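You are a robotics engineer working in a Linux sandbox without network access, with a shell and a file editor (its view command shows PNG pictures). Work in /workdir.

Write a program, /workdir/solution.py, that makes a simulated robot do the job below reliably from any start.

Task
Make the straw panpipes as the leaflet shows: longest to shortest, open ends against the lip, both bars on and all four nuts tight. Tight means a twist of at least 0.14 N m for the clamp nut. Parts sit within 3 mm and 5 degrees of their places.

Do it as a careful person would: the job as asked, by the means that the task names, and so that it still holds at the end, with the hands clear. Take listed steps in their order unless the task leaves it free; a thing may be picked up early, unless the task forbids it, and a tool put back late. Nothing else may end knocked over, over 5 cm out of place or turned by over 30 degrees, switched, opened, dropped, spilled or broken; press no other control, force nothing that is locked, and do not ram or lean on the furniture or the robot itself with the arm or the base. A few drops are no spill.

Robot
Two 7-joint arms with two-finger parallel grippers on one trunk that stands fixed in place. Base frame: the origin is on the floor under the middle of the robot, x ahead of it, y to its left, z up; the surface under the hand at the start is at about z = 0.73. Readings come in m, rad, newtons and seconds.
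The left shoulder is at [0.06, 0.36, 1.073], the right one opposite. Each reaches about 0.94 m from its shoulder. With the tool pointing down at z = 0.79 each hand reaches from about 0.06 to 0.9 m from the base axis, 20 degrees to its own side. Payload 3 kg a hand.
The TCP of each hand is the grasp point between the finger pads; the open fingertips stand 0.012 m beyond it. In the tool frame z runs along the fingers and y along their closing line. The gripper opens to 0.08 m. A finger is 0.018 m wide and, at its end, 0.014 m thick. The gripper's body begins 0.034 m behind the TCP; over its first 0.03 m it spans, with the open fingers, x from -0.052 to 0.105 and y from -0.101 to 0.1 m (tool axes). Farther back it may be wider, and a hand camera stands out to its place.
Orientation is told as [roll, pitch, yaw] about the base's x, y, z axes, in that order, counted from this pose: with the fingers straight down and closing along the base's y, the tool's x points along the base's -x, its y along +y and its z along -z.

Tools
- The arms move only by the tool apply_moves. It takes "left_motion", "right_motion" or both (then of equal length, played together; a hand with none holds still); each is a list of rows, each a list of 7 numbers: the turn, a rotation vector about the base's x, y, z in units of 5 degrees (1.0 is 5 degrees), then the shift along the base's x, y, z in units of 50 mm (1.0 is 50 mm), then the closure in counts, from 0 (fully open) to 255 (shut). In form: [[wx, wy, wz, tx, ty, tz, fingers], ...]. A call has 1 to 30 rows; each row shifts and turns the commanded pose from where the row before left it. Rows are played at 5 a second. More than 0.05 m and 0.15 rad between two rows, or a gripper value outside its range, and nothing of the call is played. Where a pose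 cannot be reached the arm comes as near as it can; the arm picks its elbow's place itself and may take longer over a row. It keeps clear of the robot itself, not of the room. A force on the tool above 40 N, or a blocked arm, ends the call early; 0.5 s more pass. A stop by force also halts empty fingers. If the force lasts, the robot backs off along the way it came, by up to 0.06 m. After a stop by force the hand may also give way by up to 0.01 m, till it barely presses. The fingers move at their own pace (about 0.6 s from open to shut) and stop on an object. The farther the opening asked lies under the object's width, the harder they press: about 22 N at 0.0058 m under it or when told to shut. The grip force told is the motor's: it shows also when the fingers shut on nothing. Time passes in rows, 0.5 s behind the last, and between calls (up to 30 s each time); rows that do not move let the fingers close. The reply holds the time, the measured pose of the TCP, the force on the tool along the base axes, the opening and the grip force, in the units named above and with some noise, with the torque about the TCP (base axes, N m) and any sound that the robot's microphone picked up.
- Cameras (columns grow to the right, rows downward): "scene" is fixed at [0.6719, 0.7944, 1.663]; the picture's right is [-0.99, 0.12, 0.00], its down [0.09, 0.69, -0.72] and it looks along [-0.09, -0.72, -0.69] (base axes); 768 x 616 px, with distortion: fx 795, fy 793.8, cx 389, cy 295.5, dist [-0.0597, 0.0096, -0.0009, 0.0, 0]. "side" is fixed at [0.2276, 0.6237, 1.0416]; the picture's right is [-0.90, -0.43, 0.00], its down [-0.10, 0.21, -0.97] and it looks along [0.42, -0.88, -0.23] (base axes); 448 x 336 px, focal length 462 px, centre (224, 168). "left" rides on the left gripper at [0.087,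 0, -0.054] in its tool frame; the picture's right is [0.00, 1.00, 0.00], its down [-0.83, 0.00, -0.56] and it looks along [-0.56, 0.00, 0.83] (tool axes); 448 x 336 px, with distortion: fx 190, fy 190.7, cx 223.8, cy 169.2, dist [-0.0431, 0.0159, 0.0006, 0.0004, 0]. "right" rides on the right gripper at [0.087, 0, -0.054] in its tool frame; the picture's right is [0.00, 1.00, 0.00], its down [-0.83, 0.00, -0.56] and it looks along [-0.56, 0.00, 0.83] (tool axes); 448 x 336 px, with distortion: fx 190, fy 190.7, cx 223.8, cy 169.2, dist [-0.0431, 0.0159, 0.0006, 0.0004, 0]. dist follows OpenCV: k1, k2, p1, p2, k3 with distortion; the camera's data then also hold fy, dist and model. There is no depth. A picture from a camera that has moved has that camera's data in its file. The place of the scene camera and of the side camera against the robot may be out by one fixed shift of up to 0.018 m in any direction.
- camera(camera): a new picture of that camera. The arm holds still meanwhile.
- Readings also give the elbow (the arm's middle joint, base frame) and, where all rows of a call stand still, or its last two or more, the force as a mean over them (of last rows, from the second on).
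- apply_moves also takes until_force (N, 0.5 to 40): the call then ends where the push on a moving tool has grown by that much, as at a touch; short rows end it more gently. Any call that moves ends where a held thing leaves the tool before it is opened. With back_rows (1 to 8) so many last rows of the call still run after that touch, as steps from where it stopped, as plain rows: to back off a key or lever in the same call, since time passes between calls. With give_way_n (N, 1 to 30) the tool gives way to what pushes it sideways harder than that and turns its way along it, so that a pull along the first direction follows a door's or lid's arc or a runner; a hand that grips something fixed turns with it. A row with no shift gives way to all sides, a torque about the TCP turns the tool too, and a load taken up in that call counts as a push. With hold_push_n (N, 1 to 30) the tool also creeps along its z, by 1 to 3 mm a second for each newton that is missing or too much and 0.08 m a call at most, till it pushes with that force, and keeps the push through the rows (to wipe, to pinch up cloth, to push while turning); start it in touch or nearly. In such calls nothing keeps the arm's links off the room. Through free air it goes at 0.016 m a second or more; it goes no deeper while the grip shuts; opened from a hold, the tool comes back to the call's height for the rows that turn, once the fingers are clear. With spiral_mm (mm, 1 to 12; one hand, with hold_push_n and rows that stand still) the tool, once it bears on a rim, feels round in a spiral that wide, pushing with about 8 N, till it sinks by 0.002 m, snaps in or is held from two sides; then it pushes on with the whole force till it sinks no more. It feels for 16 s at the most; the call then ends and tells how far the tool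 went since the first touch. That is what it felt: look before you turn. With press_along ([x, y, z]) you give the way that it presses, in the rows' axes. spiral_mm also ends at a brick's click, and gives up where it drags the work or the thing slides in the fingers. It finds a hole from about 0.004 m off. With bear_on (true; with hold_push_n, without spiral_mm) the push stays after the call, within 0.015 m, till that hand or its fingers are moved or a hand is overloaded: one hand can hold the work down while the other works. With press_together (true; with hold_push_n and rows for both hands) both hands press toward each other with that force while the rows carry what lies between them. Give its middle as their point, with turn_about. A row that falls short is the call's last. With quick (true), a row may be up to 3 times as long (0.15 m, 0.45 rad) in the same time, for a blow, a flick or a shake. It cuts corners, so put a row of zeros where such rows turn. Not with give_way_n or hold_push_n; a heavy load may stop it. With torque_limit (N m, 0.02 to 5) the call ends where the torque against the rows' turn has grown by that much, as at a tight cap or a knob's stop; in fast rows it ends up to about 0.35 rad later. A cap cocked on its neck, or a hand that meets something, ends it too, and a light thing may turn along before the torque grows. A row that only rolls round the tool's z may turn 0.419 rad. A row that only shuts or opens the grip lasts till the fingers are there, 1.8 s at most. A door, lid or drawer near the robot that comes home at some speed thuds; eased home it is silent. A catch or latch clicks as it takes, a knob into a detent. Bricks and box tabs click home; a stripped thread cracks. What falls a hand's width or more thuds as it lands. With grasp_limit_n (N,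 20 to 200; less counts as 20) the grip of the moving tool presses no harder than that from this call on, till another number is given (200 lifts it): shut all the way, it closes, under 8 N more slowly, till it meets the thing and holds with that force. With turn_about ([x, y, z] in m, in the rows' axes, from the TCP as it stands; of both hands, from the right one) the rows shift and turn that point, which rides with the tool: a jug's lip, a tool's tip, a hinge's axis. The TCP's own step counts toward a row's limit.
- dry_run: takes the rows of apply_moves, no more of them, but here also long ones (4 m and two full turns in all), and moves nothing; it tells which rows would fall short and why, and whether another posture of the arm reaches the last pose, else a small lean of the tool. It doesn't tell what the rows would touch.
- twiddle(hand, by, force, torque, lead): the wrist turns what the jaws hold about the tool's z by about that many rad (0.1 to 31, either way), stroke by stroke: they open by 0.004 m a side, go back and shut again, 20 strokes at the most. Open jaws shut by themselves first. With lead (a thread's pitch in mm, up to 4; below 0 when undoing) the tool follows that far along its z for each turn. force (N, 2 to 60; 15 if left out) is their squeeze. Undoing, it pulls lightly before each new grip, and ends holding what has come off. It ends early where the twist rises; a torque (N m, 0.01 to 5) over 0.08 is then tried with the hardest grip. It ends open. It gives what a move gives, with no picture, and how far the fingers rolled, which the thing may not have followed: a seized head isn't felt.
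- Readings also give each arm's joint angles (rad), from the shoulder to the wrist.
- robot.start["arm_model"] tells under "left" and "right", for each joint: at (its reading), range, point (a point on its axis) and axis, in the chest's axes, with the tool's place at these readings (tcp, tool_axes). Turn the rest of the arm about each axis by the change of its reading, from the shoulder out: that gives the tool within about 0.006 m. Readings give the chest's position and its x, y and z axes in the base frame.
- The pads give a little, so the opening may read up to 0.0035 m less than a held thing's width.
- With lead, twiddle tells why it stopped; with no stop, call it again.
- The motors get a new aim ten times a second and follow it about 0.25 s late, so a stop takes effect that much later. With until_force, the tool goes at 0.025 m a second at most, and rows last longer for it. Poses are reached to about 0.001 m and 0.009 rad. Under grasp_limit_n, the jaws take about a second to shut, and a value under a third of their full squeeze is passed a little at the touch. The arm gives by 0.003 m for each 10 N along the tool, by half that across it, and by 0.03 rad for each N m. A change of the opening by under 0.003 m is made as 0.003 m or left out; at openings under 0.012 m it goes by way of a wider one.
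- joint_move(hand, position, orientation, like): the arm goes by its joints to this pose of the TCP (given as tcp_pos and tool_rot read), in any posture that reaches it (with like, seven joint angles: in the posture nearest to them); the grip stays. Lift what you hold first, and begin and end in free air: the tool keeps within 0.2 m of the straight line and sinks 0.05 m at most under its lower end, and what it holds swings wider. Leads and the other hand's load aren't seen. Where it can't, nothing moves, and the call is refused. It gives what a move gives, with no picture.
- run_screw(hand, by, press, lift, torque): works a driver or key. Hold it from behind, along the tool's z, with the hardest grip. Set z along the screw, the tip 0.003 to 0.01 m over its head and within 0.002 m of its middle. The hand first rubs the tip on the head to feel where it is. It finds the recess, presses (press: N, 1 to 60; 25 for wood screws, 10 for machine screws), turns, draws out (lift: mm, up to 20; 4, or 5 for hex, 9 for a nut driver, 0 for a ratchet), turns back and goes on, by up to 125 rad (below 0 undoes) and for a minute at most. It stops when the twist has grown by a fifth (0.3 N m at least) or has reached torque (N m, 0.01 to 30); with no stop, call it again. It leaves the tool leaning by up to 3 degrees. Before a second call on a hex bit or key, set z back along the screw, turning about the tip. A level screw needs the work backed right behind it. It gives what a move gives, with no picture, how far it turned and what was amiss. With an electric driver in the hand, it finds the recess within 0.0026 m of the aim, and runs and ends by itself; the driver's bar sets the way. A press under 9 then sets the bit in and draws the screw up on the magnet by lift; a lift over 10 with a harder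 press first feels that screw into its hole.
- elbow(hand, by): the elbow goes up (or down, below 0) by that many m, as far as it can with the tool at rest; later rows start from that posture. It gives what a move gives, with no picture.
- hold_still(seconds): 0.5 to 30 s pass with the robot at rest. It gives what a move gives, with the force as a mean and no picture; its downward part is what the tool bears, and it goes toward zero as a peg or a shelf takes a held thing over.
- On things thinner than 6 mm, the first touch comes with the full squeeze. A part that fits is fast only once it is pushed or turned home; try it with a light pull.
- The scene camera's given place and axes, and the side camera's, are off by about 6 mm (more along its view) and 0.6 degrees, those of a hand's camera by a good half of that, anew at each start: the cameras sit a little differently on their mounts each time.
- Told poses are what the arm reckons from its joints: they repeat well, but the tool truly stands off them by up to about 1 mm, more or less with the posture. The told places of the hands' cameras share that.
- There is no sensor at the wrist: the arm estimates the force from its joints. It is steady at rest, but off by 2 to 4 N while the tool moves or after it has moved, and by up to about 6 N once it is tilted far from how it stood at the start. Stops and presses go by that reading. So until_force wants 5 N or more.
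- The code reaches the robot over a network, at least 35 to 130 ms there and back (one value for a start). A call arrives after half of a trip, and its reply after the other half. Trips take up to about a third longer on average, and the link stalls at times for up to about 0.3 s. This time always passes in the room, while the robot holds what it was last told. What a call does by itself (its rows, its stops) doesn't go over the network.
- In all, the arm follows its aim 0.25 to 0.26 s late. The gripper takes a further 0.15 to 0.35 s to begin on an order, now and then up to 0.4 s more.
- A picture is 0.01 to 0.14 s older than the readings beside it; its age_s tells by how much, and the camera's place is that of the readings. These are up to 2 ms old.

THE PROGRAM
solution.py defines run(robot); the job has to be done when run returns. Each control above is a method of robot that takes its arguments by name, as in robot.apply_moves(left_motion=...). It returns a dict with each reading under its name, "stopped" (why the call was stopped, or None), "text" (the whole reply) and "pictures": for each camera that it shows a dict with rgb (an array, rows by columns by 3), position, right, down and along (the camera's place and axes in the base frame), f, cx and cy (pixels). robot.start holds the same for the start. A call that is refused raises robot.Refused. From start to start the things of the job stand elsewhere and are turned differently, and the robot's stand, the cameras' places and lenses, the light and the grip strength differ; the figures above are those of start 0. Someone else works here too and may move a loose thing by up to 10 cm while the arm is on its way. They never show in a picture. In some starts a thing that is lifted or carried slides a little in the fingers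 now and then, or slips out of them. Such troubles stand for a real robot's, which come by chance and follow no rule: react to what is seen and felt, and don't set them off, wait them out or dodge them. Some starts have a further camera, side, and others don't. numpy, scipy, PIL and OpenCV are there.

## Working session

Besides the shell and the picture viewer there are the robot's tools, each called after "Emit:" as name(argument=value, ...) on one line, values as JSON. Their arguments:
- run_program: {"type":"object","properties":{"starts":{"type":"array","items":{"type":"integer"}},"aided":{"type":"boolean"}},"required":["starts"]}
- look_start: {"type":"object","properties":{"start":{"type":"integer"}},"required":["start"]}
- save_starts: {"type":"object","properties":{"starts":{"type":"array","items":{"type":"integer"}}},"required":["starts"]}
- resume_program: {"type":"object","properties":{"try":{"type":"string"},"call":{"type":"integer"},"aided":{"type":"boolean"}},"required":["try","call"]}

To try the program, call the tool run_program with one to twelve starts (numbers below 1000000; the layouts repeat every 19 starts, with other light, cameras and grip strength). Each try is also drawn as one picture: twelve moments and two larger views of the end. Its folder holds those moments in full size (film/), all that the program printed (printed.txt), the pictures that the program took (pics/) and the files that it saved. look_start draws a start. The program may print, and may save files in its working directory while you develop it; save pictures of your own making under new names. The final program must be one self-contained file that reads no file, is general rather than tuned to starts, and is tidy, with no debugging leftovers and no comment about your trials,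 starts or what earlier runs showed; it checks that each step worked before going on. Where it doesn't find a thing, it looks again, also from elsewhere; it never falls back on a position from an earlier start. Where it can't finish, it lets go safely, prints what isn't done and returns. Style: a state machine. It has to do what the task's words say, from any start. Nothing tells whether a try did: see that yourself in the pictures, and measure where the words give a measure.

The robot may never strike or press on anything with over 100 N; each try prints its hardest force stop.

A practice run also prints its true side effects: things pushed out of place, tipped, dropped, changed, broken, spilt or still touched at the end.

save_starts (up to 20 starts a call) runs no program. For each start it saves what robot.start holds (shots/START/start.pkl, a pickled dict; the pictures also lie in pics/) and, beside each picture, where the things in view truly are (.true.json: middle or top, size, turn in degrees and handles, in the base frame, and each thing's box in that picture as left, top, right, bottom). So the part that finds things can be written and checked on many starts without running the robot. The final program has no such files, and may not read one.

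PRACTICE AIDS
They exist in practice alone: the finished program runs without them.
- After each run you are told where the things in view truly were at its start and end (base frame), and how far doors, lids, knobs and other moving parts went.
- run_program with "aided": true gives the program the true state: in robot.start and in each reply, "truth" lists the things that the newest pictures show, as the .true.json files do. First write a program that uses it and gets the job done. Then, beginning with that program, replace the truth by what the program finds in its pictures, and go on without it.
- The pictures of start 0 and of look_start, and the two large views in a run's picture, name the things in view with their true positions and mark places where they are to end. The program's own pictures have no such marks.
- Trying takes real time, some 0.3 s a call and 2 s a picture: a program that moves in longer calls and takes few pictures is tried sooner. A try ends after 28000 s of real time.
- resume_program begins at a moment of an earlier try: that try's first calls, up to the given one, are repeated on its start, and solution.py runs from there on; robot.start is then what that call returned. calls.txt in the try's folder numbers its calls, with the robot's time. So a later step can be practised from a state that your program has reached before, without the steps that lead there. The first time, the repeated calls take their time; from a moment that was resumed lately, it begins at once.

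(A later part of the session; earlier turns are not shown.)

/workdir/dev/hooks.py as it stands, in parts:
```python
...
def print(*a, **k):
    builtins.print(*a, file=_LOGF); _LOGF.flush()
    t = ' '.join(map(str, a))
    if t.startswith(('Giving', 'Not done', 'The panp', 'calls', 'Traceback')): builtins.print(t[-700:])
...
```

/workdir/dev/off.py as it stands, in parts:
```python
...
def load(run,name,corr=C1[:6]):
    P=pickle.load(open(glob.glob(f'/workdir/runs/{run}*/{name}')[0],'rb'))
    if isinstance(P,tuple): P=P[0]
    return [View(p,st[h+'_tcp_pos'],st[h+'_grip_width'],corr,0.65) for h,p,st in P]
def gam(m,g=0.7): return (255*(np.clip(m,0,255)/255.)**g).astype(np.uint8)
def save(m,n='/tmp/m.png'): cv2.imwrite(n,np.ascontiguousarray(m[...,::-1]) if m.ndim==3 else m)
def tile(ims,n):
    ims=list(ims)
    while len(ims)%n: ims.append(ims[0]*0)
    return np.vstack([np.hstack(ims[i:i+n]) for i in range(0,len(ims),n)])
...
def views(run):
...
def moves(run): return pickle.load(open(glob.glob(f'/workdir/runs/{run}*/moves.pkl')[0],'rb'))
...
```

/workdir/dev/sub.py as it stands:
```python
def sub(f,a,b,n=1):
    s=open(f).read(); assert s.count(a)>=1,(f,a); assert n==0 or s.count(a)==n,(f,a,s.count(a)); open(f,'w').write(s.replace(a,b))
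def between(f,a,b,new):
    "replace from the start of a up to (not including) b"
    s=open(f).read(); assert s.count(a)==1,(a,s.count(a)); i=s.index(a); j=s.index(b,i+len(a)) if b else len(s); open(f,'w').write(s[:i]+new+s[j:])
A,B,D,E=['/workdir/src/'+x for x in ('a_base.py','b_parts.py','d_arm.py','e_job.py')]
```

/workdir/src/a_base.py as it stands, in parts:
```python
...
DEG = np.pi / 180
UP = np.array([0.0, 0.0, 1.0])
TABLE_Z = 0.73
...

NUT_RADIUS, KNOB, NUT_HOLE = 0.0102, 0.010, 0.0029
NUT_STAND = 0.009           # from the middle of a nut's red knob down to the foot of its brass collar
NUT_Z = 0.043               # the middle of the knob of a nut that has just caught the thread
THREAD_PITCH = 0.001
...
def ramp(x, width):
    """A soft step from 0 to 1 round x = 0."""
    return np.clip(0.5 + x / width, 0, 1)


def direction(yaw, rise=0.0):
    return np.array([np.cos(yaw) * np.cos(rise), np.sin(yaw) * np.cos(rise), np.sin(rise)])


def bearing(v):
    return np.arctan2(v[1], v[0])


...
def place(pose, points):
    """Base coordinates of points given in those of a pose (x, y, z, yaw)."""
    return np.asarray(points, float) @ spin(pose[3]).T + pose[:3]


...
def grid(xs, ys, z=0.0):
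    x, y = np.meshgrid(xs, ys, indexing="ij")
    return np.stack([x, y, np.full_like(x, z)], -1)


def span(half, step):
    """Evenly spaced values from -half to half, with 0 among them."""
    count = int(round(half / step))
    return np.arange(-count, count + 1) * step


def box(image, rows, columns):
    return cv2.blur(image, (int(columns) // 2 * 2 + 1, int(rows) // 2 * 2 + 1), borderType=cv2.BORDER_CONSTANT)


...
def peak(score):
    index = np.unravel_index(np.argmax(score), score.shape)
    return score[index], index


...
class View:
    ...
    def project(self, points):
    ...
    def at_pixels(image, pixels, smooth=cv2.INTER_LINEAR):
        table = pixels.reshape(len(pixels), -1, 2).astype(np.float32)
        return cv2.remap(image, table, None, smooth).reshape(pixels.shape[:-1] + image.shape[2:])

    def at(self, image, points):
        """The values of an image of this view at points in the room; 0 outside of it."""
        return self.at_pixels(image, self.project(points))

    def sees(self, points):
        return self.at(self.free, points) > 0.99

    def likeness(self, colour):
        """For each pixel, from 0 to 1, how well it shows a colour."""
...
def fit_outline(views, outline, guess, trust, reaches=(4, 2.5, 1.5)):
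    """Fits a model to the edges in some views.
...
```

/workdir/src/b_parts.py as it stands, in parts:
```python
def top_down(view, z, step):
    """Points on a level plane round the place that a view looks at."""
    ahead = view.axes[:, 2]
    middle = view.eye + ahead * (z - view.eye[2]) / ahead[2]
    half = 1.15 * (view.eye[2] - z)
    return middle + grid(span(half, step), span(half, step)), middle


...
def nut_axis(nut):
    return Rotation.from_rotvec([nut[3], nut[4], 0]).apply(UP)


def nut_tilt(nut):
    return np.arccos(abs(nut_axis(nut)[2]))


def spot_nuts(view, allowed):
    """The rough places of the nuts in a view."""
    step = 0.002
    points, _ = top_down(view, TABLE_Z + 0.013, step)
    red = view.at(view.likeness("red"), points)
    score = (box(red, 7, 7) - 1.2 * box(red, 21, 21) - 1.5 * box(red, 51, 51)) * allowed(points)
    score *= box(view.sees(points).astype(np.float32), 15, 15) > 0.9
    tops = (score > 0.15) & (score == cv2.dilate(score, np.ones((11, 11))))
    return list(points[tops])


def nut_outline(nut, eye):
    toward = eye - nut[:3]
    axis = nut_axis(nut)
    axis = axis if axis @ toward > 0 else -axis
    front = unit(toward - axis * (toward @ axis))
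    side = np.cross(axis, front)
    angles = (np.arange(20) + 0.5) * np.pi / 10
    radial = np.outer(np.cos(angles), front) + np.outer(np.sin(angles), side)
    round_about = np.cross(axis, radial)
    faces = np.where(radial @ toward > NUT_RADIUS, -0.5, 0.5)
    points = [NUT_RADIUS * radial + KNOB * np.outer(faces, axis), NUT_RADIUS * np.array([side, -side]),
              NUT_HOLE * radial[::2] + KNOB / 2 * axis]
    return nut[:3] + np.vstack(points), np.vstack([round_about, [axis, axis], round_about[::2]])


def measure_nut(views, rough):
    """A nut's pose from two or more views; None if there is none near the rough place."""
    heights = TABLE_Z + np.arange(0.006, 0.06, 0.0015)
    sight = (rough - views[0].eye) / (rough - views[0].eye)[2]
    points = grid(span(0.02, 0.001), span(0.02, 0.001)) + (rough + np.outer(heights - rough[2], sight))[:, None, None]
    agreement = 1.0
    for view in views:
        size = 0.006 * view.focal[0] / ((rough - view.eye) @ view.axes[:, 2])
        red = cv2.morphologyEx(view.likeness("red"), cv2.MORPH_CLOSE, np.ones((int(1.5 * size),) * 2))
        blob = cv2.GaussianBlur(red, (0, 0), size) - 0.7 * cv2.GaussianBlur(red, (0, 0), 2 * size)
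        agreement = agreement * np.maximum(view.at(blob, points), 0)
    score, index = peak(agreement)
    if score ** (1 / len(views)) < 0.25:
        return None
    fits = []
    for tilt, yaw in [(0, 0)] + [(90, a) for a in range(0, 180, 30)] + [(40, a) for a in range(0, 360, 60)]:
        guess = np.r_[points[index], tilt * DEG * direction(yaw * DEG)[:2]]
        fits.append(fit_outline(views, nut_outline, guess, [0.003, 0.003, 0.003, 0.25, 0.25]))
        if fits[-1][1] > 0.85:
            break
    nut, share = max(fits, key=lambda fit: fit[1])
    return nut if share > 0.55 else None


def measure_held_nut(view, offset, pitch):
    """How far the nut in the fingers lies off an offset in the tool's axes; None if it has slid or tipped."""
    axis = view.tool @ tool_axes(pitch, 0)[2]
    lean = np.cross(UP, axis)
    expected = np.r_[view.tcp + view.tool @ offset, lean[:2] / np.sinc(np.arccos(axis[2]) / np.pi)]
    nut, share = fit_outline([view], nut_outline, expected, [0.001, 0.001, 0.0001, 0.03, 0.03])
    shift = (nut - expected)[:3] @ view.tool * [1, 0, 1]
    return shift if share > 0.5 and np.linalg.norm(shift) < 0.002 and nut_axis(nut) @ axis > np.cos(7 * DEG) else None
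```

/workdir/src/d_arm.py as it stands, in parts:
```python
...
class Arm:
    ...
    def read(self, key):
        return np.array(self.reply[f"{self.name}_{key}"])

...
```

View /tmp/m.png

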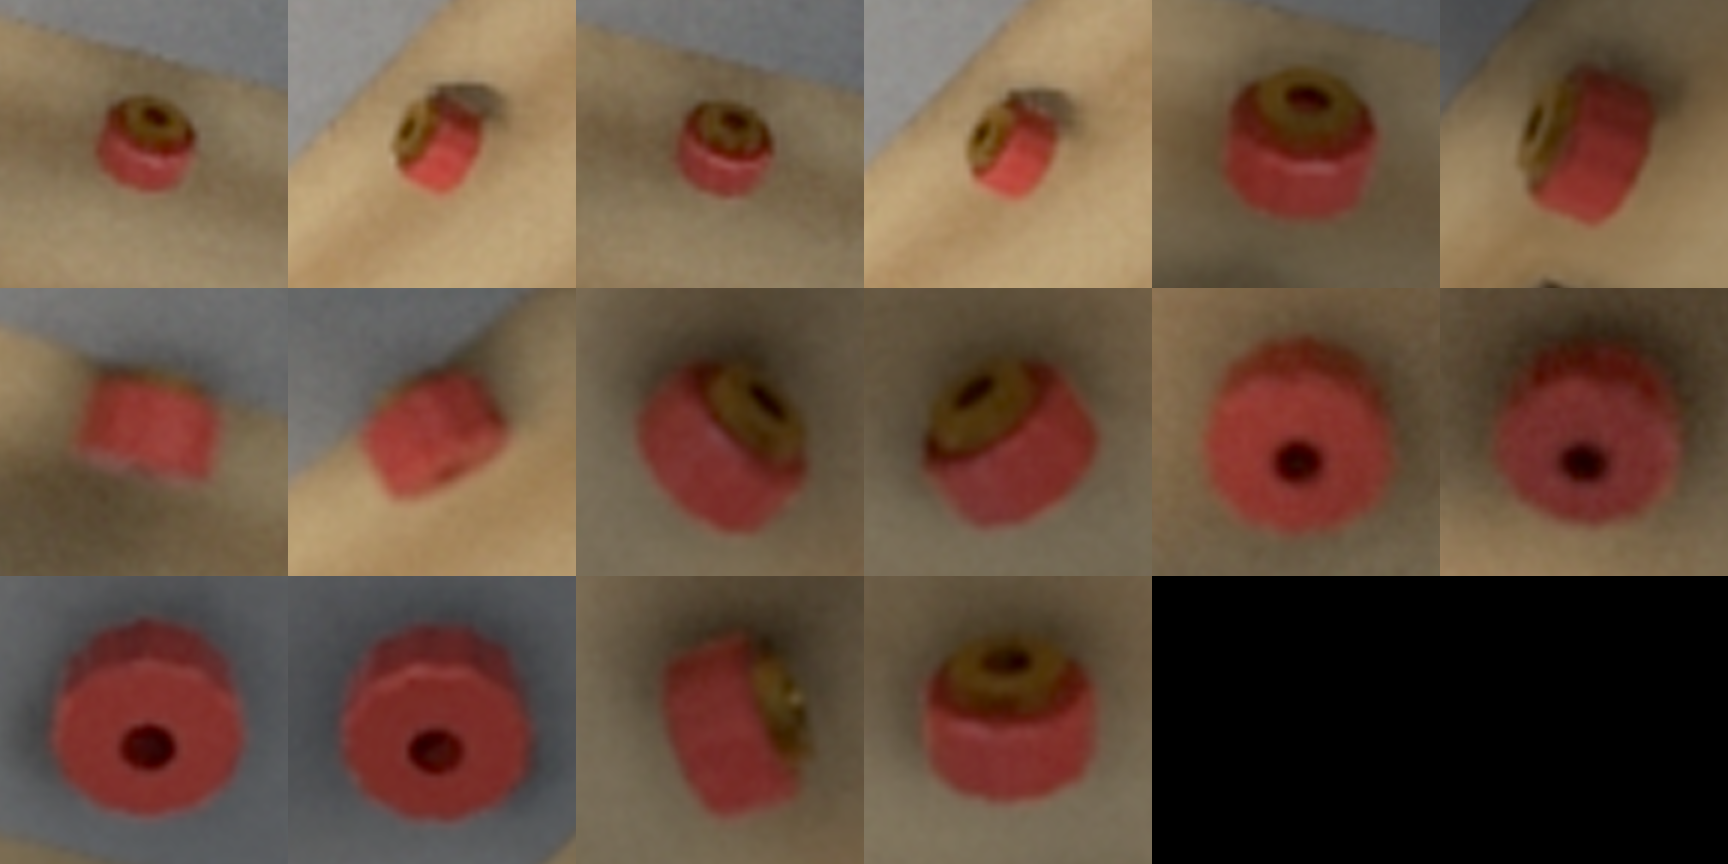

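```bash
cd /workdir; cat > /tmp/a.py <<'E'
exec(open('/workdir/dev/off.py').read())
for c,st,n,p,o,r,stp,rows,tr in moves('027_start10'):
    if 547<=c<=552: print(c,st,n,p.round(3),np.round(r['tcp_pos'],3),np.round(r['tool_rot'],2),r['joint angles'])
print()
for c,st,n,p,o,r,stp,rows,tr in moves('027_start12'):
    if st=='set_nut_aside' or stp: print(c,st,n,p.round(3),np.round(r['tcp_pos'],3),np.round(r['tool_rot'],2),r['joint angles'],np.round(r['contact_force']),bool(stp))
s=pickle.load(open('shots/10/start.pkl','rb'))
print(s['arm_model']['left']['range'])
E
python3 /tmp/a.py | cut -c1-200 | head -50
```

```text
547 fetch_nut left [ 0.84   0.179  0.891 -0.175 -0.901] [0.839 0.178 0.892] [ 0.   -0.18 -0.9 ] [-0.234, 1.127, 0.799, 1.061, -0.682, 1.063, -0.443]
549 fetch_nut left [ 0.885  0.109  0.82   0.611 -3.124] [0.847 0.167 0.878] [ 0.01 -0.02 -1.33] [0.086, 1.328, 0.557, 0.487, -0.532, 1.379, -0.99]
550 fetch_nut left [ 0.885  0.109  0.82   0.611 -3.124] [0.846 0.167 0.878] [ 0.   -0.02 -1.34] [0.115, 1.356, 0.522, 0.419, -0.504, 1.408, -1.025]
551 fetch_nut left [ 0.885  0.109  0.82   0.611 -3.124] [0.845 0.166 0.877] [ 0.   -0.02 -1.36] [0.112, 1.351, 0.522, 0.433, -0.504, 1.4, -1.038]
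552 inspect left [0.42 0.52 0.98 0.   0.  ] [0.42  0.519 0.981] [-0. -0.  0.] [-0.878, -0.372, 0.476, 2.677, 0.236, 0.812, -0.592]

329 lay_bar right [ 0.688 -0.254  0.77  -0.005  1.254] [ 0.688 -0.254  0.772] [ 0.   -0.    1.25] [0.145, 0.719, 0.023, 1.845, -0.019, 0.579, -1.075] [ 1. -1.  4.] True
504 set_nut_aside left [ 0.392 -0.14   0.82  -0.262 -0.001] [ 0.392 -0.14   0.82 ] [-0.   -0.26 -0.01] [1.279, 0.531, -0.274, 2.121, -0.239, 0.38, 1.26] [-1.  1. -2.] False
505 set_nut_aside left [ 0.392 -0.14   0.75  -0.262 -0.001] [ 0.392 -0.14   0.75 ] [-0.   -0.26  0.  ] [1.271, 0.705, -0.265, 2.065, -0.227, 0.267, 1.293] [ 0.  1. -1.] False
506 set_nut_aside left [ 0.392 -0.14   0.75  -0.262  0.001] [ 0.392 -0.14   0.75 ] [-0.   -0.26  0.  ] [1.271, 0.705, -0.265, 2.065, -0.227, 0.267, 1.293] [ 0.  1. -1.] False
901 set_nut_aside right [ 0.394 -0.14   0.82   0.    -0.001] [ 0.394 -0.141  0.82 ] [ 0.  0. -0.] [1.037, 0.162, -0.405, 2.716, 0.237, 0.284, 0.412] [2. 0. 3.] False
902 set_nut_aside right [ 0.394 -0.14   0.749  0.    -0.001] [ 0.394 -0.141  0.749] [0. 0. 0.] [0.85, 0.414, -0.147, 2.634, 0.56, 0.113, 0.159] [1. 0. 2.] False
903 set_nut_aside right [ 0.394 -0.141  0.749  0.    -0.   ] [ 0.394 -0.141  0.749] [0. 0. 0.] [0.85, 0.414, -0.147, 2.634, 0.56, 0.113, 0.159] [1. 0. 2.] False
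918 set_nut_aside right [ 0.398 -0.09   0.82   0.873 -0.001] [ 0.398 -0.091  0.82 ] [0.   0.87 0.  ] [0.827, 0.572, -0.333, 2.035, 0.538, 1.442, 0.147] [1. 1. 2.] False
919 set_nut_aside right [ 0.398 -0.09   0.751  0.873 -0.001] [ 0.398 -0.091  0.751] [0.   0.87 0.  ] [0.813, 0.735, -0.304, 1.979, 0.593, 1.354, 0.089] [ 0. -1.  3.] False
920 set_nut_aside right [ 0.398 -0.091  0.751  0.873  0.002] [ 0.398 -0.09   0.751] [0.   0.87 0.  ] [0.813, 0.735, -0.304, 1.979, 0.593, 1.356, 0.091] [-0. -1.  3.] False
932 fetch_nut right [ 0.403 -0.09   0.743  0.     0.666] [ 0.402 -0.09   0.743] [ 0.   -0.    0.67] [0.89, 0.471, -0.138, 2.531, 0.428, 0.154, -0.325] [1. 0. 3.] True
935 set_nut_aside right [ 0.393 -0.04   0.82  -0.004 -0.001] [ 0.393 -0.04   0.82 ] [-0.   -0.    0.01] [1.222, 0.29, -0.407, 2.512, 0.3, 0.38, 0.543] [ 1. -1.  3.] False
936 set_nut_aside right [ 0.393 -0.04   0.749 -0.004 -0.001] [ 0.393 -0.04   0.749] [-0. -0. -0.] [1.101, 0.497, -0.244, 2.447, 0.496, 0.239, 0.403] [1. 0. 3.] False
937 set_nut_aside right [ 0.393 -0.04   0.749 -0.004 -0.002] [ 0.393 -0.04   0.749] [-0. -0. -0.] [1.101, 0.497, -0.244, 2.447, 0.496, 0.239, 0.403] [1. 0. 3.] False
952 set_nut_aside right [ 0.394 -0.14   0.82   0.    -0.001] [ 0.394 -0.14   0.82 ] [0. 0. 0.] [1.157, 0.171, -0.51, 2.71, 0.3, 0.295, 0.361] [1. 0. 3.] False
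953 set_nut_aside right [ 0.394 -0.14   0.749  0.    -0.001] [ 0.394 -0.14   0.748] [ 0.  0. -0.] [0.892, 0.421, -0.176, 2.625, 0.625, 0.127, 0.113] [-1. -2.  4.] False
954 set_nut_aside right [ 0.394 -0.14   0.748  0.    -0.004] [ 0.394 -0.14   0.748] [ 0.  0. -0.] [0.892, 0.421, -0.178, 2.625, 0.625, 0.127, 0.113] [-1. -2.  4.] False
966 fetch_nut right [ 0.395 -0.138  0.742  0.     0.585] [ 0.395 -0.138  0.743] [-0.    0.    0.59] [0.84, 0.436, -0.138, 2.62, 0.532, 0.11, -0.4] [0. 0. 2.] True
969 set_nut_aside right [ 0.394 -0.09   0.82   0.005 -0.001] [ 0.394 -0.09   0.82 ] [0. 0. 0.] [1.208, 0.23, -0.468, 2.615, 0.328, 0.34, 0.44] [0. 0. 1.] False
970 set_nut_aside right [ 0.394 -0.09   0.749  0.005 -0.001] [ 0.394 -0.09   0.749] [ 0.    0.   -0.01] [1.038, 0.459, -0.241, 2.536, 0.606, 0.195, 0.232] [1. 0. 4.] False
971 set_nut_aside right [ 0.394 -0.09   0.749  0.005 -0.005] [ 0.394 -0.09   0.749] [ 0.  0. -0.] [1.038, 0.459, -0.241, 2.536, 0.606, 0.195, 0.232] [1. 0. 4.] False
1032 fetch_nut right [ 0.59  -0.215  0.758  0.     0.267] [ 0.59  -0.215  0.766] [-0.   -0.    0.26] [0.791, 0.641, -0.468, 2.152, 0.614, 0.48, -0.419] [ 0. -1.  4.] True
1057 set_nut_aside right [ 0.393 -0.04   0.82   0.    -0.001] [ 0.394 -0.04   0.819] [0.   0.   0.01] [1.417, 0.326, -0.581, 2.498, 0.468, 0.41, 0.419] [ 2. -1.  3.] False
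1058 set_nut_aside right [ 0.393 -0.04   0.75   0.    -0.001] [ 0.394 -0.041  0.749] [ 0.  0. -0.] [1.255, 0.529, -0.372, 2.423, 0.709, 0.29, 0.243] [ 1. -0.  1.] False
1059 set_nut_aside right [ 0.394 -0.041  0.749  0.    -0.001] [ 0.394 -0.041  0.749] [ 0.  0. -0.] [1.255, 0.529, -0.37, 2.423, 0.709, 0.29, 0.243] [ 2. -0.  1.] False
1090 set_nut_aside right [ 0.394 -0.14   0.82   0.    -0.001] [ 0.394 -0.14   0.82 ] [0.   0.01 0.  ] [1.417, 0.215, -0.735, 2.697, 0.483, 0.325, 0.227] [ 2. -0.  2.] False
1091 set_nut_aside right [ 0.394 -0.14   0.748  0.    -0.001] [ 0.394 -0.14   0.747] [ 0.  0. -0.] [1.122, 0.461, -0.358, 2.583, 0.922, 0.204, -0.108] [-1.  1.  3.] False
1092 set_nut_aside right [ 0.394 -0.14   0.748  0.    -0.002] [ 0.394 -0.14   0.747] [ 0.  0. -0.] [1.122, 0.461, -0.358, 2.583, 0.922, 0.204, -0.108] [-1.  1.  3.] False
[[-2.86234, 2.86234], [-1.72788, 1.72788], [-2.86234, 2.86234], [0.10472, 3.03687], [-2.86234, 2.86234], [-0.57596, 3.12414], [-3.64774, 2.07694]]
```

```bash
cd /workdir; cat > /tmp/e.py <<'E'
exec(open('/workdir/dev/sub.py').read())
sub(A,"""NUT_RADIUS, KNOB, NUT_HOLE = 0.0102, 0.010, 0.0029
NUT_STAND = 0.009           # from the middle of a nut's red knob down to the foot of its brass collar
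""","""NUT_RADIUS, KNOB, NUT_HOLE, COLLAR_RADIUS = 0.0102, 0.010, 0.0029, 0.0072
NUT_STAND = 0.009           # from the middle of a nut's red knob down to the foot of its brass collar
""")
between(B,"def nut_tilt(nut):","def nut_outline(",'''def nut_tilt(nut):
    """0 for a nut that stands on its collar, a quarter turn for one on its rim, a half turn if it is upside down."""
    return np.arccos(np.clip(nut_axis(nut)[2], -1, 1))


def nut_drop(tilt):
    """How far the lowest point of a nut lies under the middle of its knob."""
    upright, aslant = np.cos(tilt), abs(np.sin(tilt))
    return max(KNOB / 2 * abs(upright) + NUT_RADIUS * aslant, NUT_STAND * upright + COLLAR_RADIUS * aslant)


def spot_nuts(view, allowed):
    """The rough places of the nuts in a view, leaving out the pixels that allowed(view) does not let pass."""
    points, _ = top_down(view, TABLE_Z + 0.013, 0.002)
    red, free = view.at(view.likeness("red"), points), allowed(view, points)
    score = (box(red * free, 7, 7) - 1.2 * box(red, 21, 21) - 1.5 * box(red, 51, 51)) * free
    score *= box(view.sees(points).astype(np.float32), 15, 15) > 0.9
    tops = (score > 0.15) & (score == cv2.dilate(score, np.ones((11, 11))))
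    return list(points[tops])


def red_of_nut(view, nut, half):
    """A patch of pixels round a nut's middle that tells where a view would show its red."""
    angles = np.arange(24) * np.pi / 12
    circle, turn = np.c_[np.cos(angles), np.sin(angles), 0 * angles], Rotation.from_rotvec([nut[3], nut[4], 0])
    knob, collar = (NUT_RADIUS, KNOB / 2, -KNOB / 2, 255), (COLLAR_RADIUS, -KNOB / 2, -NUT_STAND, 0)
    from_above = nut_axis(nut) @ (view.eye - nut[:3]) > 0
    patch = np.zeros((2 * half + 1, 2 * half + 1), np.uint8)
    for radius, top, foot, shade in [knob, (NUT_HOLE, KNOB / 2, KNOB / 2, 0) if from_above else collar]:
        rims = nut[:3] + turn.apply(np.vstack([radius * circle + top * UP, radius * circle + foot * UP]))
        pixels = (view.project(rims) - view.project(nut[:3]) + half) * 16
        cv2.fillConvexPoly(patch, cv2.convexHull(pixels.round().astype(np.int32)), shade, shift=4)
    return patch.astype(np.float32) / 255


''')
between(B,"def measure_nut(views, rough):","def measure_held_nut(",'''def measure_nut(views, rough):
    """A nut's pose from two or more views; None if there is none near the rough place."""
    heights = TABLE_Z + np.arange(0.004, 0.06, 0.001)
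    sight = (rough - views[0].eye) / (rough - views[0].eye)[2]
    points = grid(span(0.02, 0.001), span(0.02, 0.001)) + (rough + np.outer(heights - rough[2], sight))[:, None, None]
    sights = []
    for view in views:
        half = int(0.016 * view.focal[0] / ((rough - view.eye) @ view.axes[:, 2]))
        red = view.likeness("red")
        sights.append((view, half, red, box(red, 2 * half, 2 * half) * (2 * half + 1) ** 2, view.project(points)))
    best, nut = 0.0, None
    for tilt, count in ((0, 1), (20, 8), (45, 12), (70, 16), (90, 24), (120, 12), (150, 8), (180, 1)):
        for yaw in np.arange(count) * 2 * np.pi / count:
            lean, overlap = tilt * DEG * direction(yaw)[:2], 0.0
            for view, half, red, all_red, pixels in sights:
                patch = red_of_nut(view, np.r_[rough, lean], half)
                common = cv2.filter2D(red, -1, patch, borderType=cv2.BORDER_CONSTANT)
                overlap = overlap + view.at_pixels(2 * common / (all_red + patch.sum()), pixels) / len(views)
            score, index = peak(overlap)
            if score > best:
                best, nut = score, np.r_[points[index], lean]
    if best < 0.75:
        return None
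    if nut_tilt(nut) > 30 * DEG:
        return nut
    nut, share = fit_outline(views, nut_outline, np.r_[nut[:3], 0, 0], [0.003, 0.003, 0.003, 0.25, 0.25])
    return nut if share > 0.5 else None


''')
sub(B,"""    axis = nut_axis(nut)
    axis = axis if axis @ toward > 0 else -axis
    front""","""    axis = nut_axis(nut)
    front""")
E
python3 /tmp/e.py
cat > /tmp/a.py <<'E'
exec(open('/workdir/dev/off.py').read())
import re,inspect
src=open('/workdir/src/b_parts.py').read()
exec(src[src.index('def measure_nut('):src.index('def measure_held_nut')].replace("    if best < 0.75","    global LAST; LAST=(best,nut)\n    if best < 0.75"))
for run in ['027_start10','027_start12','027_start18','027_start20','027_start21','027_start23']:
    V=views(run); txt=open(f'runs/{run}/log.txt').read()
    cands=[]
    for m in re.finditer(r'(\d+) (measure_nut|spot_nuts) (.*)',txt):
        if m[2]=='spot_nuts': cands=[np.array(eval(x))/1000 for x in re.findall(r'\[[^\]]*\]',m[3])]; continue
        k=int(m[1]); i=V.keys.index(k); vs=[V[V.keys[i-1]],V[k]]
        old=None if m[3]=='None' else np.array(eval(m[3]))/1000
        if old is not None: rough=np.r_[old[:2]+0.003,0.743]
        else:
            v=vs[1]; a=v.axes[:,2]; rough=v.eye+a*(0.743-v.eye[2])/a[2]
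        if run=='027_start12' and k>1040: continue
        t=time.time(); n=measure_nut(vs,rough)
        T=[(t['centre'],t.get('tilt')) for t in vs[1].truth if 'nut' in t['name'] and np.linalg.norm(np.array(t['centre'][:2])-rough[:2])<0.02]
        f=lambda n: None if n is None else ((n[:3]*1000).round(1).tolist(),round(nut_tilt(n)/DEG),round(bearing(nut_axis(n))/DEG))
        print(run[9:],k,'old',None if old is None else (old[:3]*1000).round().tolist(),'new',f(n),'%.2f'%LAST[0],round(nut_tilt(LAST[1])/DEG),T)
print(time.time()-t)
E
python3 /tmp/a.py
```

```text
10 332 old [789.0, 50.0, 744.0] new ([789.2, 50.3, 743.7], 2, -20) 0.91 20 [([0.789, 0.051, 0.743], 0)]
10 548 old [890.0, 110.0, 740.0] new ([891.2, 109.4, 740.0], 70, 0) 0.86 70 []
10 561 old [890.0, 110.0, 740.0] new ([891.4, 109.4, 740.0], 70, 0) 0.85 70 []
10 571 old None new None 0.71 90 []
10 576 old [835.0, -606.0, 744.0] new ([835.3, -606.4, 743.9], 3, -11) 0.90 20 []
10 729 old None new None 0.71 90 []
10 734 old [852.0, -495.0, 744.0] new ([852.1, -494.8, 743.9], 3, -3) 0.90 0 [([0.852, -0.494, 0.743], 0)]
10 901 old None new None 0.71 90 []
10 909 old [890.0, 109.0, 741.0] new ([891.4, 109.4, 741.0], 70, 0) 0.86 70 []
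10 924 old None new None 0.71 90 []
10 932 old [890.0, 109.0, 741.0] new ([891.1, 109.8, 741.0], 70, 0) 0.86 70 []
10 947 old [714.0, -265.0, 753.0] new None 0.71 90 []
10 962 old None new None 0.70 90 []
10 970 old [890.0, 109.0, 740.0] new ([891.1, 108.7, 740.0], 70, 0) 0.87 70 []
10 982 old None new None 0.69 70 []
10 990 old None new None 0.66 70 []
10 1000 old None new ([641.1, -267.3, 737.0], 45, 0) 0.86 45 []
10 1008 old None new ([641.7, -99.3, 737.0], 45, 0) 0.86 45 []
10 1021 old [816.0, -72.0, 772.0] new ([816.3, -72.0, 772.2], 3, 68) 0.79 0 [([0.816, -0.072, 0.771], 0)]
12 359 old [790.0, 123.0, 744.0] new ([790.1, 123.4, 744.5], 3, -2) 0.93 20 []
12 498 old [838.0, 79.0, 740.0] new ([837.3, 79.2, 739.0], 90, 15) 0.88 90 [([0.837, 0.08, 0.74], 90)]
12 514 old None new ([394.9, -139.8, 739.0], 90, 30) 0.90 90 [([0.394, -0.14, 0.74], 90)]
12 527 old None new None 0.71 90 []
12 535 old [764.0, -516.0, 745.0] new ([764.5, -516.1, 744.8], 1, -20) 0.93 0 []
12 728 old [781.0, -386.0, 745.0] new ([781.2, -385.9, 745.1], 3, -15) 0.92 20 [([0.781, -0.386, 0.743], 0)]
12 880 old None new None 0.72 90 []
12 894 old [396.0, -139.0, 740.0] new ([395.1, -139.7, 739.0], 90, 30) 0.92 90 [([0.394, -0.14, 0.74], 90)]
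12 911 old [396.0, -141.0, 738.0] new ([393.5, -140.5, 740.0], 90, 0) 0.91 90 [([0.392, -0.14, 0.74], 90)]
12 928 old [403.0, -90.0, 736.0] new ([403.9, -90.0, 737.0], 180, -90) 0.88 180 [([0.404, -0.09, 0.737], 180)]
12 945 old [394.0, -40.0, 736.0] new ([395.1, -39.1, 737.0], 180, -90) 0.88 180 [([0.394, -0.04, 0.743], 180)]
12 962 old [395.0, -138.0, 735.0] new ([395.0, -137.8, 737.0], 180, -90) 0.87 180 [([0.394, -0.14, 0.742], 180)]
12 979 old None new ([394.5, -90.5, 738.0], 180, -90) 0.87 180 [([0.394, -0.09, 0.743], 180)]
12 989 old None new None 0.71 90 []
12 1003 old None new ([394.0, -89.9, 739.0], 180, -90) 0.86 180 [([0.394, -0.09, 0.743], 180)]
12 1011 old None new ([593.1, -46.3, 736.0], 45, 0) 0.85 45 []
12 1019 old None new None 0.66 45 []
12 1029 old [590.0, -215.0, 736.0] new ([589.6, -214.7, 737.0], 45, 0) 0.86 45 []
18 355 old [817.0, 107.0, 745.0] new ([817.1, 107.3, 744.8], 3, -13) 0.90 20 [([0.817, 0.107, 0.743], 0)]
18 587 old [876.0, 192.0, 741.0] new ([875.4, 192.3, 741.0], 45, 0) 0.90 45 []
18 603 old [431.0, -89.0, 738.0] new ([430.8, -88.8, 738.1], 5, -73) 0.91 20 []
18 776 old [786.0, -470.0, 744.0] new ([785.6, -470.4, 744.5], 1, -23) 0.93 0 []
18 922 old [834.0, -329.0, 744.0] new ([834.4, -329.3, 744.2], 2, -29) 0.93 20 [([0.834, -0.33, 0.743], 0)]
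20 331 old [795.0, 46.0, 745.0] new ([795.2, 46.0, 744.6], 3, -39) 0.91 20 [([0.795, 0.045, 0.743], 0)]
20 475 old [817.0, 129.0, 744.0] new ([817.3, 128.6, 743.8], 3, -36) 0.92 0 []
20 643 old [755.0, -583.0, 744.0] new ([754.6, -583.4, 744.5], 2, -35) 0.93 0 []
20 853 old [812.0, -449.0, 745.0] new ([811.7, -449.2, 744.8], 3, 8) 0.92 0 [([0.812, -0.451, 0.743], 0)]
21 325 old [743.0, 38.0, 745.0] new ([742.8, 37.8, 744.7], 3, 39) 0.91 20 [([0.743, 0.038, 0.743], 0)]
21 487 old [807.0, 117.0, 745.0] new ([807.0, 116.7, 744.0], 70, 180) 0.91 70 []
21 640 old [711.0, -434.0, 744.0] new ([710.9, -434.1, 744.4], 2, -26) 0.92 0 [([0.711, -0.434, 0.743], 0)]
21 804 old [756.0, -583.0, 745.0] new ([755.7, -582.8, 745.0], 2, -33) 0.93 20 []
23 347 old [758.0, 44.0, 745.0] new ([757.9, 44.4, 744.7], 3, -29) 0.94 0 [([0.758, 0.044, 0.743], 0)]
23 507 old [803.0, 144.0, 745.0] new ([802.7, 143.6, 744.9], 3, -23) 0.93 0 []
23 675 old [765.0, -571.0, 746.0] new ([764.8, -571.4, 745.5], 2, -40) 0.93 0 []
23 832 old [804.0, -488.0, 746.0] new ([803.6, -488.5, 745.7], 3, -24) 0.93 0 [([0.804, -0.49, 0.743], 0)]
1.6005666255950928
```

```bash
cd /workdir; cat > /tmp/a.py <<'E'
exec(open('/workdir/dev/off.py').read())
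import re,inspect
src=open('/workdir/src/b_parts.py').read()
exec(src[src.index('def measure_nut('):src.index('def measure_held_nut')].replace("            if score > best:","            S[tilt]=max(S.get(tilt,(0,)),(score,tuple(np.r_[points[index],lean])))\n            if score > best:"))
ims=[]
for run,k,p in (('21',487,[807,117]),('21',325,[743,38]),('18',355,[817,107]),('18',587,[876,192]),('10',548,[890,109]),('12',498,[837,79]),('12',945,[394,-40]),('12',1003,[394,-90]),('18',603,[431,-89])):
    V=views('027_start'+run); i=V.keys.index(k); vs=[V[V.keys[i-1]],V[k]]; S={}
    n=measure_nut(vs,np.r_[np.array(p)/1000,0.743])
    up,share=fit_outline(vs,nut_outline,np.r_[S[0][1][:3],0,0],[0.003,0.003,0.003,0.25,0.25])
    print(run,k,{t:round(float(s[0]),2) for t,s in S.items()},'upright share %.2f tilt %.0f'%(share,nut_tilt(up)/DEG))
    if k in (487,945,587):
      for v in vs:
        half=22; c=v.project(n[:3]); r=v.likeness('red')
        P=red_of_nut(v,n,half); R=cv2.getRectSubPix(r,(45,45),tuple(map(float,c))); I=cv2.getRectSubPix(gam(v.rgb),(45,45),tuple(map(float,c)))
        ims+= [cv2.resize(x,None,fx=6,fy=6,interpolation=cv2.INTER_NEAREST) for x in (I,(np.dstack([R,P,P*0])*255).astype(np.uint8))]
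save(tile(ims,4))
E
python3 /tmp/a.py
```

```text
21 487 {0: 0.9, 20: 0.92, 45: 0.91, 70: 0.91, 90: 0.89, 120: 0.75, 150: 0.73, 180: 0.64} upright share 0.98 tilt 4
21 325 {0: 0.89, 20: 0.91, 45: 0.9, 70: 0.89, 90: 0.9, 120: 0.81, 150: 0.75, 180: 0.7} upright share 1.00 tilt 3
18 355 {0: 0.89, 20: 0.91, 45: 0.89, 70: 0.88, 90: 0.89, 120: 0.8, 150: 0.75, 180: 0.7} upright share 0.98 tilt 3
18 587 {0: 0.73, 20: 0.8, 45: 0.9, 70: 0.83, 90: 0.76, 120: 0.87, 150: 0.86, 180: 0.74} upright share 0.70 tilt 36
10 548 {0: 0.58, 20: 0.64, 45: 0.77, 70: 0.86, 90: 0.84, 120: 0.8, 150: 0.73, 180: 0.62} upright share 0.66 tilt 52
12 498 {0: 0.65, 20: 0.7, 45: 0.77, 70: 0.87, 90: 0.88, 120: 0.82, 150: 0.72, 180: 0.61} upright share 0.58 tilt 4
12 945 {0: 0.69, 20: 0.71, 45: 0.73, 70: 0.68, 90: 0.63, 120: 0.71, 150: 0.82, 180: 0.88} upright share 0.62 tilt 10
12 1003 {0: 0.68, 20: 0.7, 45: 0.73, 70: 0.68, 90: 0.63, 120: 0.71, 150: 0.82, 180: 0.88} upright share 0.75 tilt 11
18 603 {0: 0.89, 20: 0.91, 45: 0.9, 70: 0.9, 90: 0.9, 120: 0.77, 150: 0.75, 180: 0.65} upright share 0.88 tilt 5
```

View /tmp/m.png

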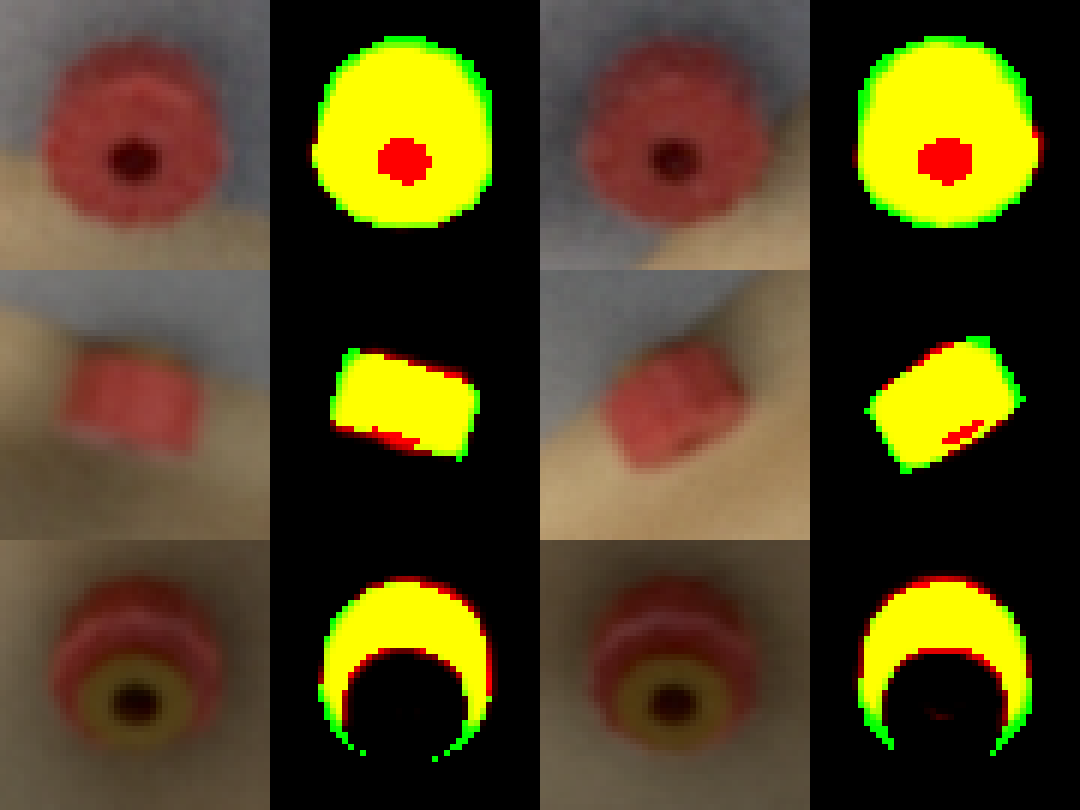

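```bash
cd /workdir; cat > /tmp/e.py <<'E'
exec(open('/workdir/dev/sub.py').read())
between(B,"def red_of_nut(view, nut, half):","def nut_outline(",'''def red_of_nut(view, nut, half):
    """A patch of pixels round a nut's middle that tells where a view would show its red."""
    angles = np.arange(24) * np.pi / 12
    circle, turn = np.c_[np.cos(angles), np.sin(angles), 0 * angles], Rotation.from_rotvec([nut[3], nut[4], 0])
    knob, collar = (0.95 * NUT_RADIUS, KNOB / 2, -KNOB / 2, 1), (COLLAR_RADIUS, -KNOB / 2, -NUT_STAND, 0)
    from_above = nut_axis(nut) @ (view.eye - nut[:3]) > 0
    patch = np.zeros((2 * half + 1, 2 * half + 1), np.float32)
    for radius, top, foot, red in [knob, (NUT_HOLE, KNOB / 2, KNOB / 2, 0) if from_above else collar]:
        rims = nut[:3] + turn.apply(np.vstack([radius * circle + top * UP, radius * circle + foot * UP]))
        pixels = (view.project(rims) - view.project(nut[:3]) + half) * 16
        cv2.fillConvexPoly(patch, cv2.convexHull(pixels.round().astype(np.int32)), red, shift=4)
    return patch


def match_nut(view, rough, points):
    """A function that tells, for a lean of a nut, how well a view shows such a nut at each of some points."""
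    half = int(0.016 * view.focal[0] / ((rough - view.eye) @ view.axes[:, 2]))
    light = view.hsv[..., 2]
    around = cv2.morphologyEx(light, cv2.MORPH_CLOSE, np.ones((half // 3 * 2 + 1,) * 2))
    red = view.likeness("red") * ramp(light / (around + 0.01) - 0.7, 0.2)
    all_red, pixels = box(red, 2 * half, 2 * half) * (2 * half + 1) ** 2, view.project(points)

    def overlap(lean):
        patch = red_of_nut(view, np.r_[rough, lean], half)
        common = cv2.filter2D(red, -1, patch, borderType=cv2.BORDER_CONSTANT)
        return view.at_pixels(2 * common / (all_red + patch.sum()), pixels)

    return overlap


''')
between(B,"def measure_nut(views, rough):","def measure_held_nut(",'''def measure_nut(views, rough):
    """A nut's pose from two or more views; None if there is none near the rough place."""
    heights = TABLE_Z + np.arange(0.004, 0.06, 0.001)
    sight = (rough - views[0].eye) / (rough - views[0].eye)[2]
    points = grid(span(0.02, 0.001), span(0.02, 0.001)) + (rough + np.outer(heights - rough[2], sight))[:, None, None]
    matches, fits = [match_nut(view, rough, points) for view in views], []
    for tilt, count in ((0, 1), (20, 6), (45, 12), (70, 12), (90, 24), (120, 12), (150, 8), (180, 1)):
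        buried = heights < TABLE_Z + nut_drop(tilt * DEG) - 0.002
        for yaw in np.arange(count) * 2 * np.pi / count:
            lean = tilt * DEG * direction(yaw)[:2]
            score, index = peak(np.mean([overlap(lean) for overlap in matches], 0) - buried[:, None, None])
            fits.append((score, np.r_[points[index], lean]))
    best, nut = max(fits, key=lambda fit: fit[0])
    if best < 0.76:
        return None
    if nut_tilt(nut) < 30 * DEG or fits[0][0] > best - 0.02:
        nut, share = fit_outline(views, nut_outline, fits[0][1], [0.003, 0.003, 0.003, 0.25, 0.25])
        return nut if share > 0.5 else None
    return nut


''')
sub(A,"0.0029, 0.0072","0.0029, 0.0068")
E
python3 /tmp/e.py
cat > /tmp/a.py <<'E'
exec(open('/workdir/dev/off.py').read())
import re,inspect
src=open('/workdir/src/b_parts.py').read()
exec(src[src.index('def measure_nut('):src.index('def measure_held_nut')].replace("    if best < 0.76","    global LAST; LAST=(best,nut,fits)\n    if best < 0.76"))
for run in ['027_start10','027_start12','027_start18','027_start20','027_start21']:
    V=views(run); txt=open(f'runs/{run}/log.txt').read()
    cands=[]
    for m in re.finditer(r'(\d+) (measure_nut|spot_nuts) (.*)',txt):
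        if m[2]=='spot_nuts': continue
        k=int(m[1]); i=V.keys.index(k); vs=[V[V.keys[i-1]],V[k]]
        if k in (561,729,901,924,932,962,970,880,989,982,1008) or k>1030: continue
        old=None if m[3]=='None' else np.array(eval(m[3]))/1000
        if old is not None: rough=np.r_[old[:2]+0.003,0.743]
        else:
            v=vs[1]; a=v.axes[:,2]; rough=v.eye+a*(0.743-v.eye[2])/a[2]
        t=time.time(); n=measure_nut(vs,rough)
        T=[(t['centre'],t.get('tilt')) for t in vs[1].truth if 'nut' in t['name'] and np.linalg.norm(np.array(t['centre'][:2])-rough[:2])<0.02]
        f=lambda n: None if n is None else ((n[:3]*1000).round().tolist(),round(nut_tilt(n)/DEG),round(bearing(nut_axis(n))/DEG))
        S={}
        for s,q in LAST[2]: a=round(nut_tilt(q)/DEG); S[a]=max(S.get(a,0),int(100*s))
        print(run[9:],k,f(n),list(S.values()),T)
print(time.time()-t)
E
python3 /tmp/a.py
```

```text
10 332 ([789.0, 50.0, 744.0], 2, -20) [90, 89, 85, 83, 83, 77, 75, 71] [([0.789, 0.051, 0.743], 0)]
10 548 ([891.0, 109.0, 740.0], 70, 0) [60, 65, 78, 85, 85, 82, 76, 62] []
10 571 None [61, 63, 66, 69, 69, 67, 57, 54] []
10 576 ([835.0, -606.0, 744.0], 3, -11) [92, 91, 87, 86, 86, 77, 77, 74] []
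10 734 ([852.0, -495.0, 744.0], 3, -3) [94, 91, 87, 87, 86, 77, 77, 74] [([0.852, -0.494, 0.743], 0)]
10 909 ([889.0, 108.0, 741.0], 90, 0) [61, 67, 78, 86, 86, 84, 76, 62] []
10 947 None [63, 66, 68, 68, 70, 68, 56, 53] []
10 990 None [58, 57, 60, 59, 56, 53, 55, 48] []
10 1000 ([640.0, -268.0, 740.0], 45, 0) [68, 70, 77, 70, 74, 69, 67, 55] []
10 1021 None [75, 74, 71, 70, 67, 63, 61, 56] [([0.816, -0.072, 0.771], 0)]
12 359 ([790.0, 123.0, 744.0], 3, -2) [95, 92, 88, 87, 83, 70, 76, 69] []
12 498 ([837.0, 79.0, 740.0], 90, 15) [65, 69, 79, 86, 87, 84, 74, 62] [([0.837, 0.08, 0.74], 90)]
12 514 ([395.0, -140.0, 739.0], 90, 30) [71, 73, 75, 83, 90, 81, 64, 57] [([0.394, -0.14, 0.74], 90)]
12 527 None [61, 62, 66, 69, 69, 67, 58, 53] []
12 535 ([765.0, -516.0, 745.0], 1, -20) [94, 92, 87, 86, 83, 70, 75, 69] []
12 728 ([781.0, -386.0, 745.0], 3, -15) [94, 91, 88, 86, 84, 70, 76, 70] [([0.781, -0.386, 0.743], 0)]
12 894 ([397.0, -139.0, 741.0], 70, 30) [68, 71, 80, 91, 90, 88, 74, 60] [([0.394, -0.14, 0.74], 90)]
12 911 ([393.0, -141.0, 740.0], 90, 0) [70, 73, 79, 90, 91, 85, 73, 60] [([0.392, -0.14, 0.74], 90)]
12 928 ([404.0, -90.0, 737.0], 180, -90) [65, 63, 65, 61, 58, 64, 76, 86] [([0.404, -0.09, 0.737], 180)]
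12 945 ([394.0, -39.0, 737.0], 180, -90) [66, 64, 63, 60, 58, 63, 78, 87] [([0.394, -0.04, 0.743], 180)]
12 979 ([395.0, -90.0, 738.0], 180, -90) [62, 61, 61, 59, 55, 62, 75, 84] [([0.394, -0.09, 0.743], 180)]
12 1003 ([394.0, -90.0, 739.0], 180, -90) [61, 62, 62, 59, 56, 63, 75, 83] [([0.394, -0.09, 0.743], 180)]
12 1011 None [68, 70, 75, 69, 73, 70, 66, 57] []
12 1019 None [55, 55, 60, 59, 56, 53, 55, 48] []
12 1029 ([588.0, -215.0, 739.0], 90, 180) [71, 74, 73, 72, 76, 69, 68, 58] []
18 355 ([817.0, 107.0, 745.0], 3, -11) [92, 91, 88, 87, 87, 77, 77, 73] [([0.817, 0.107, 0.743], 0)]
18 587 ([875.0, 192.0, 741.0], 45, 0) [75, 81, 90, 83, 77, 88, 86, 75] []
18 603 ([431.0, -89.0, 738.0], 5, -73) [92, 91, 88, 85, 84, 72, 76, 68] []
18 776 ([786.0, -470.0, 745.0], 1, -23) [94, 92, 87, 86, 83, 70, 75, 68] []
18 922 ([834.0, -329.0, 744.0], 2, -29) [94, 92, 88, 86, 82, 69, 75, 69] [([0.834, -0.33, 0.743], 0)]
20 331 ([795.0, 46.0, 745.0], 3, -39) [91, 91, 87, 86, 85, 76, 75, 71] [([0.795, 0.045, 0.743], 0)]
20 475 ([817.0, 129.0, 744.0], 3, -36) [92, 90, 87, 87, 86, 76, 75, 71] []
20 643 ([755.0, -583.0, 745.0], 2, -35) [95, 92, 88, 86, 83, 70, 75, 69] []
20 853 ([812.0, -449.0, 745.0], 3, 8) [93, 90, 86, 85, 82, 73, 74, 69] [([0.812, -0.451, 0.743], 0)]
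21 325 ([743.0, 38.0, 745.0], 3, 38) [94, 91, 87, 86, 85, 76, 78, 74] [([0.743, 0.038, 0.743], 0)]
21 487 ([807.0, 117.0, 745.0], 4, -15) [93, 91, 88, 86, 83, 70, 75, 68] []
21 640 ([711.0, -434.0, 744.0], 2, -26) [93, 91, 87, 85, 83, 70, 75, 69] [([0.711, -0.434, 0.743], 0)]
21 804 ([756.0, -583.0, 745.0], 2, -33) [94, 92, 88, 86, 83, 71, 76, 69] []
1.3521173000335693
```

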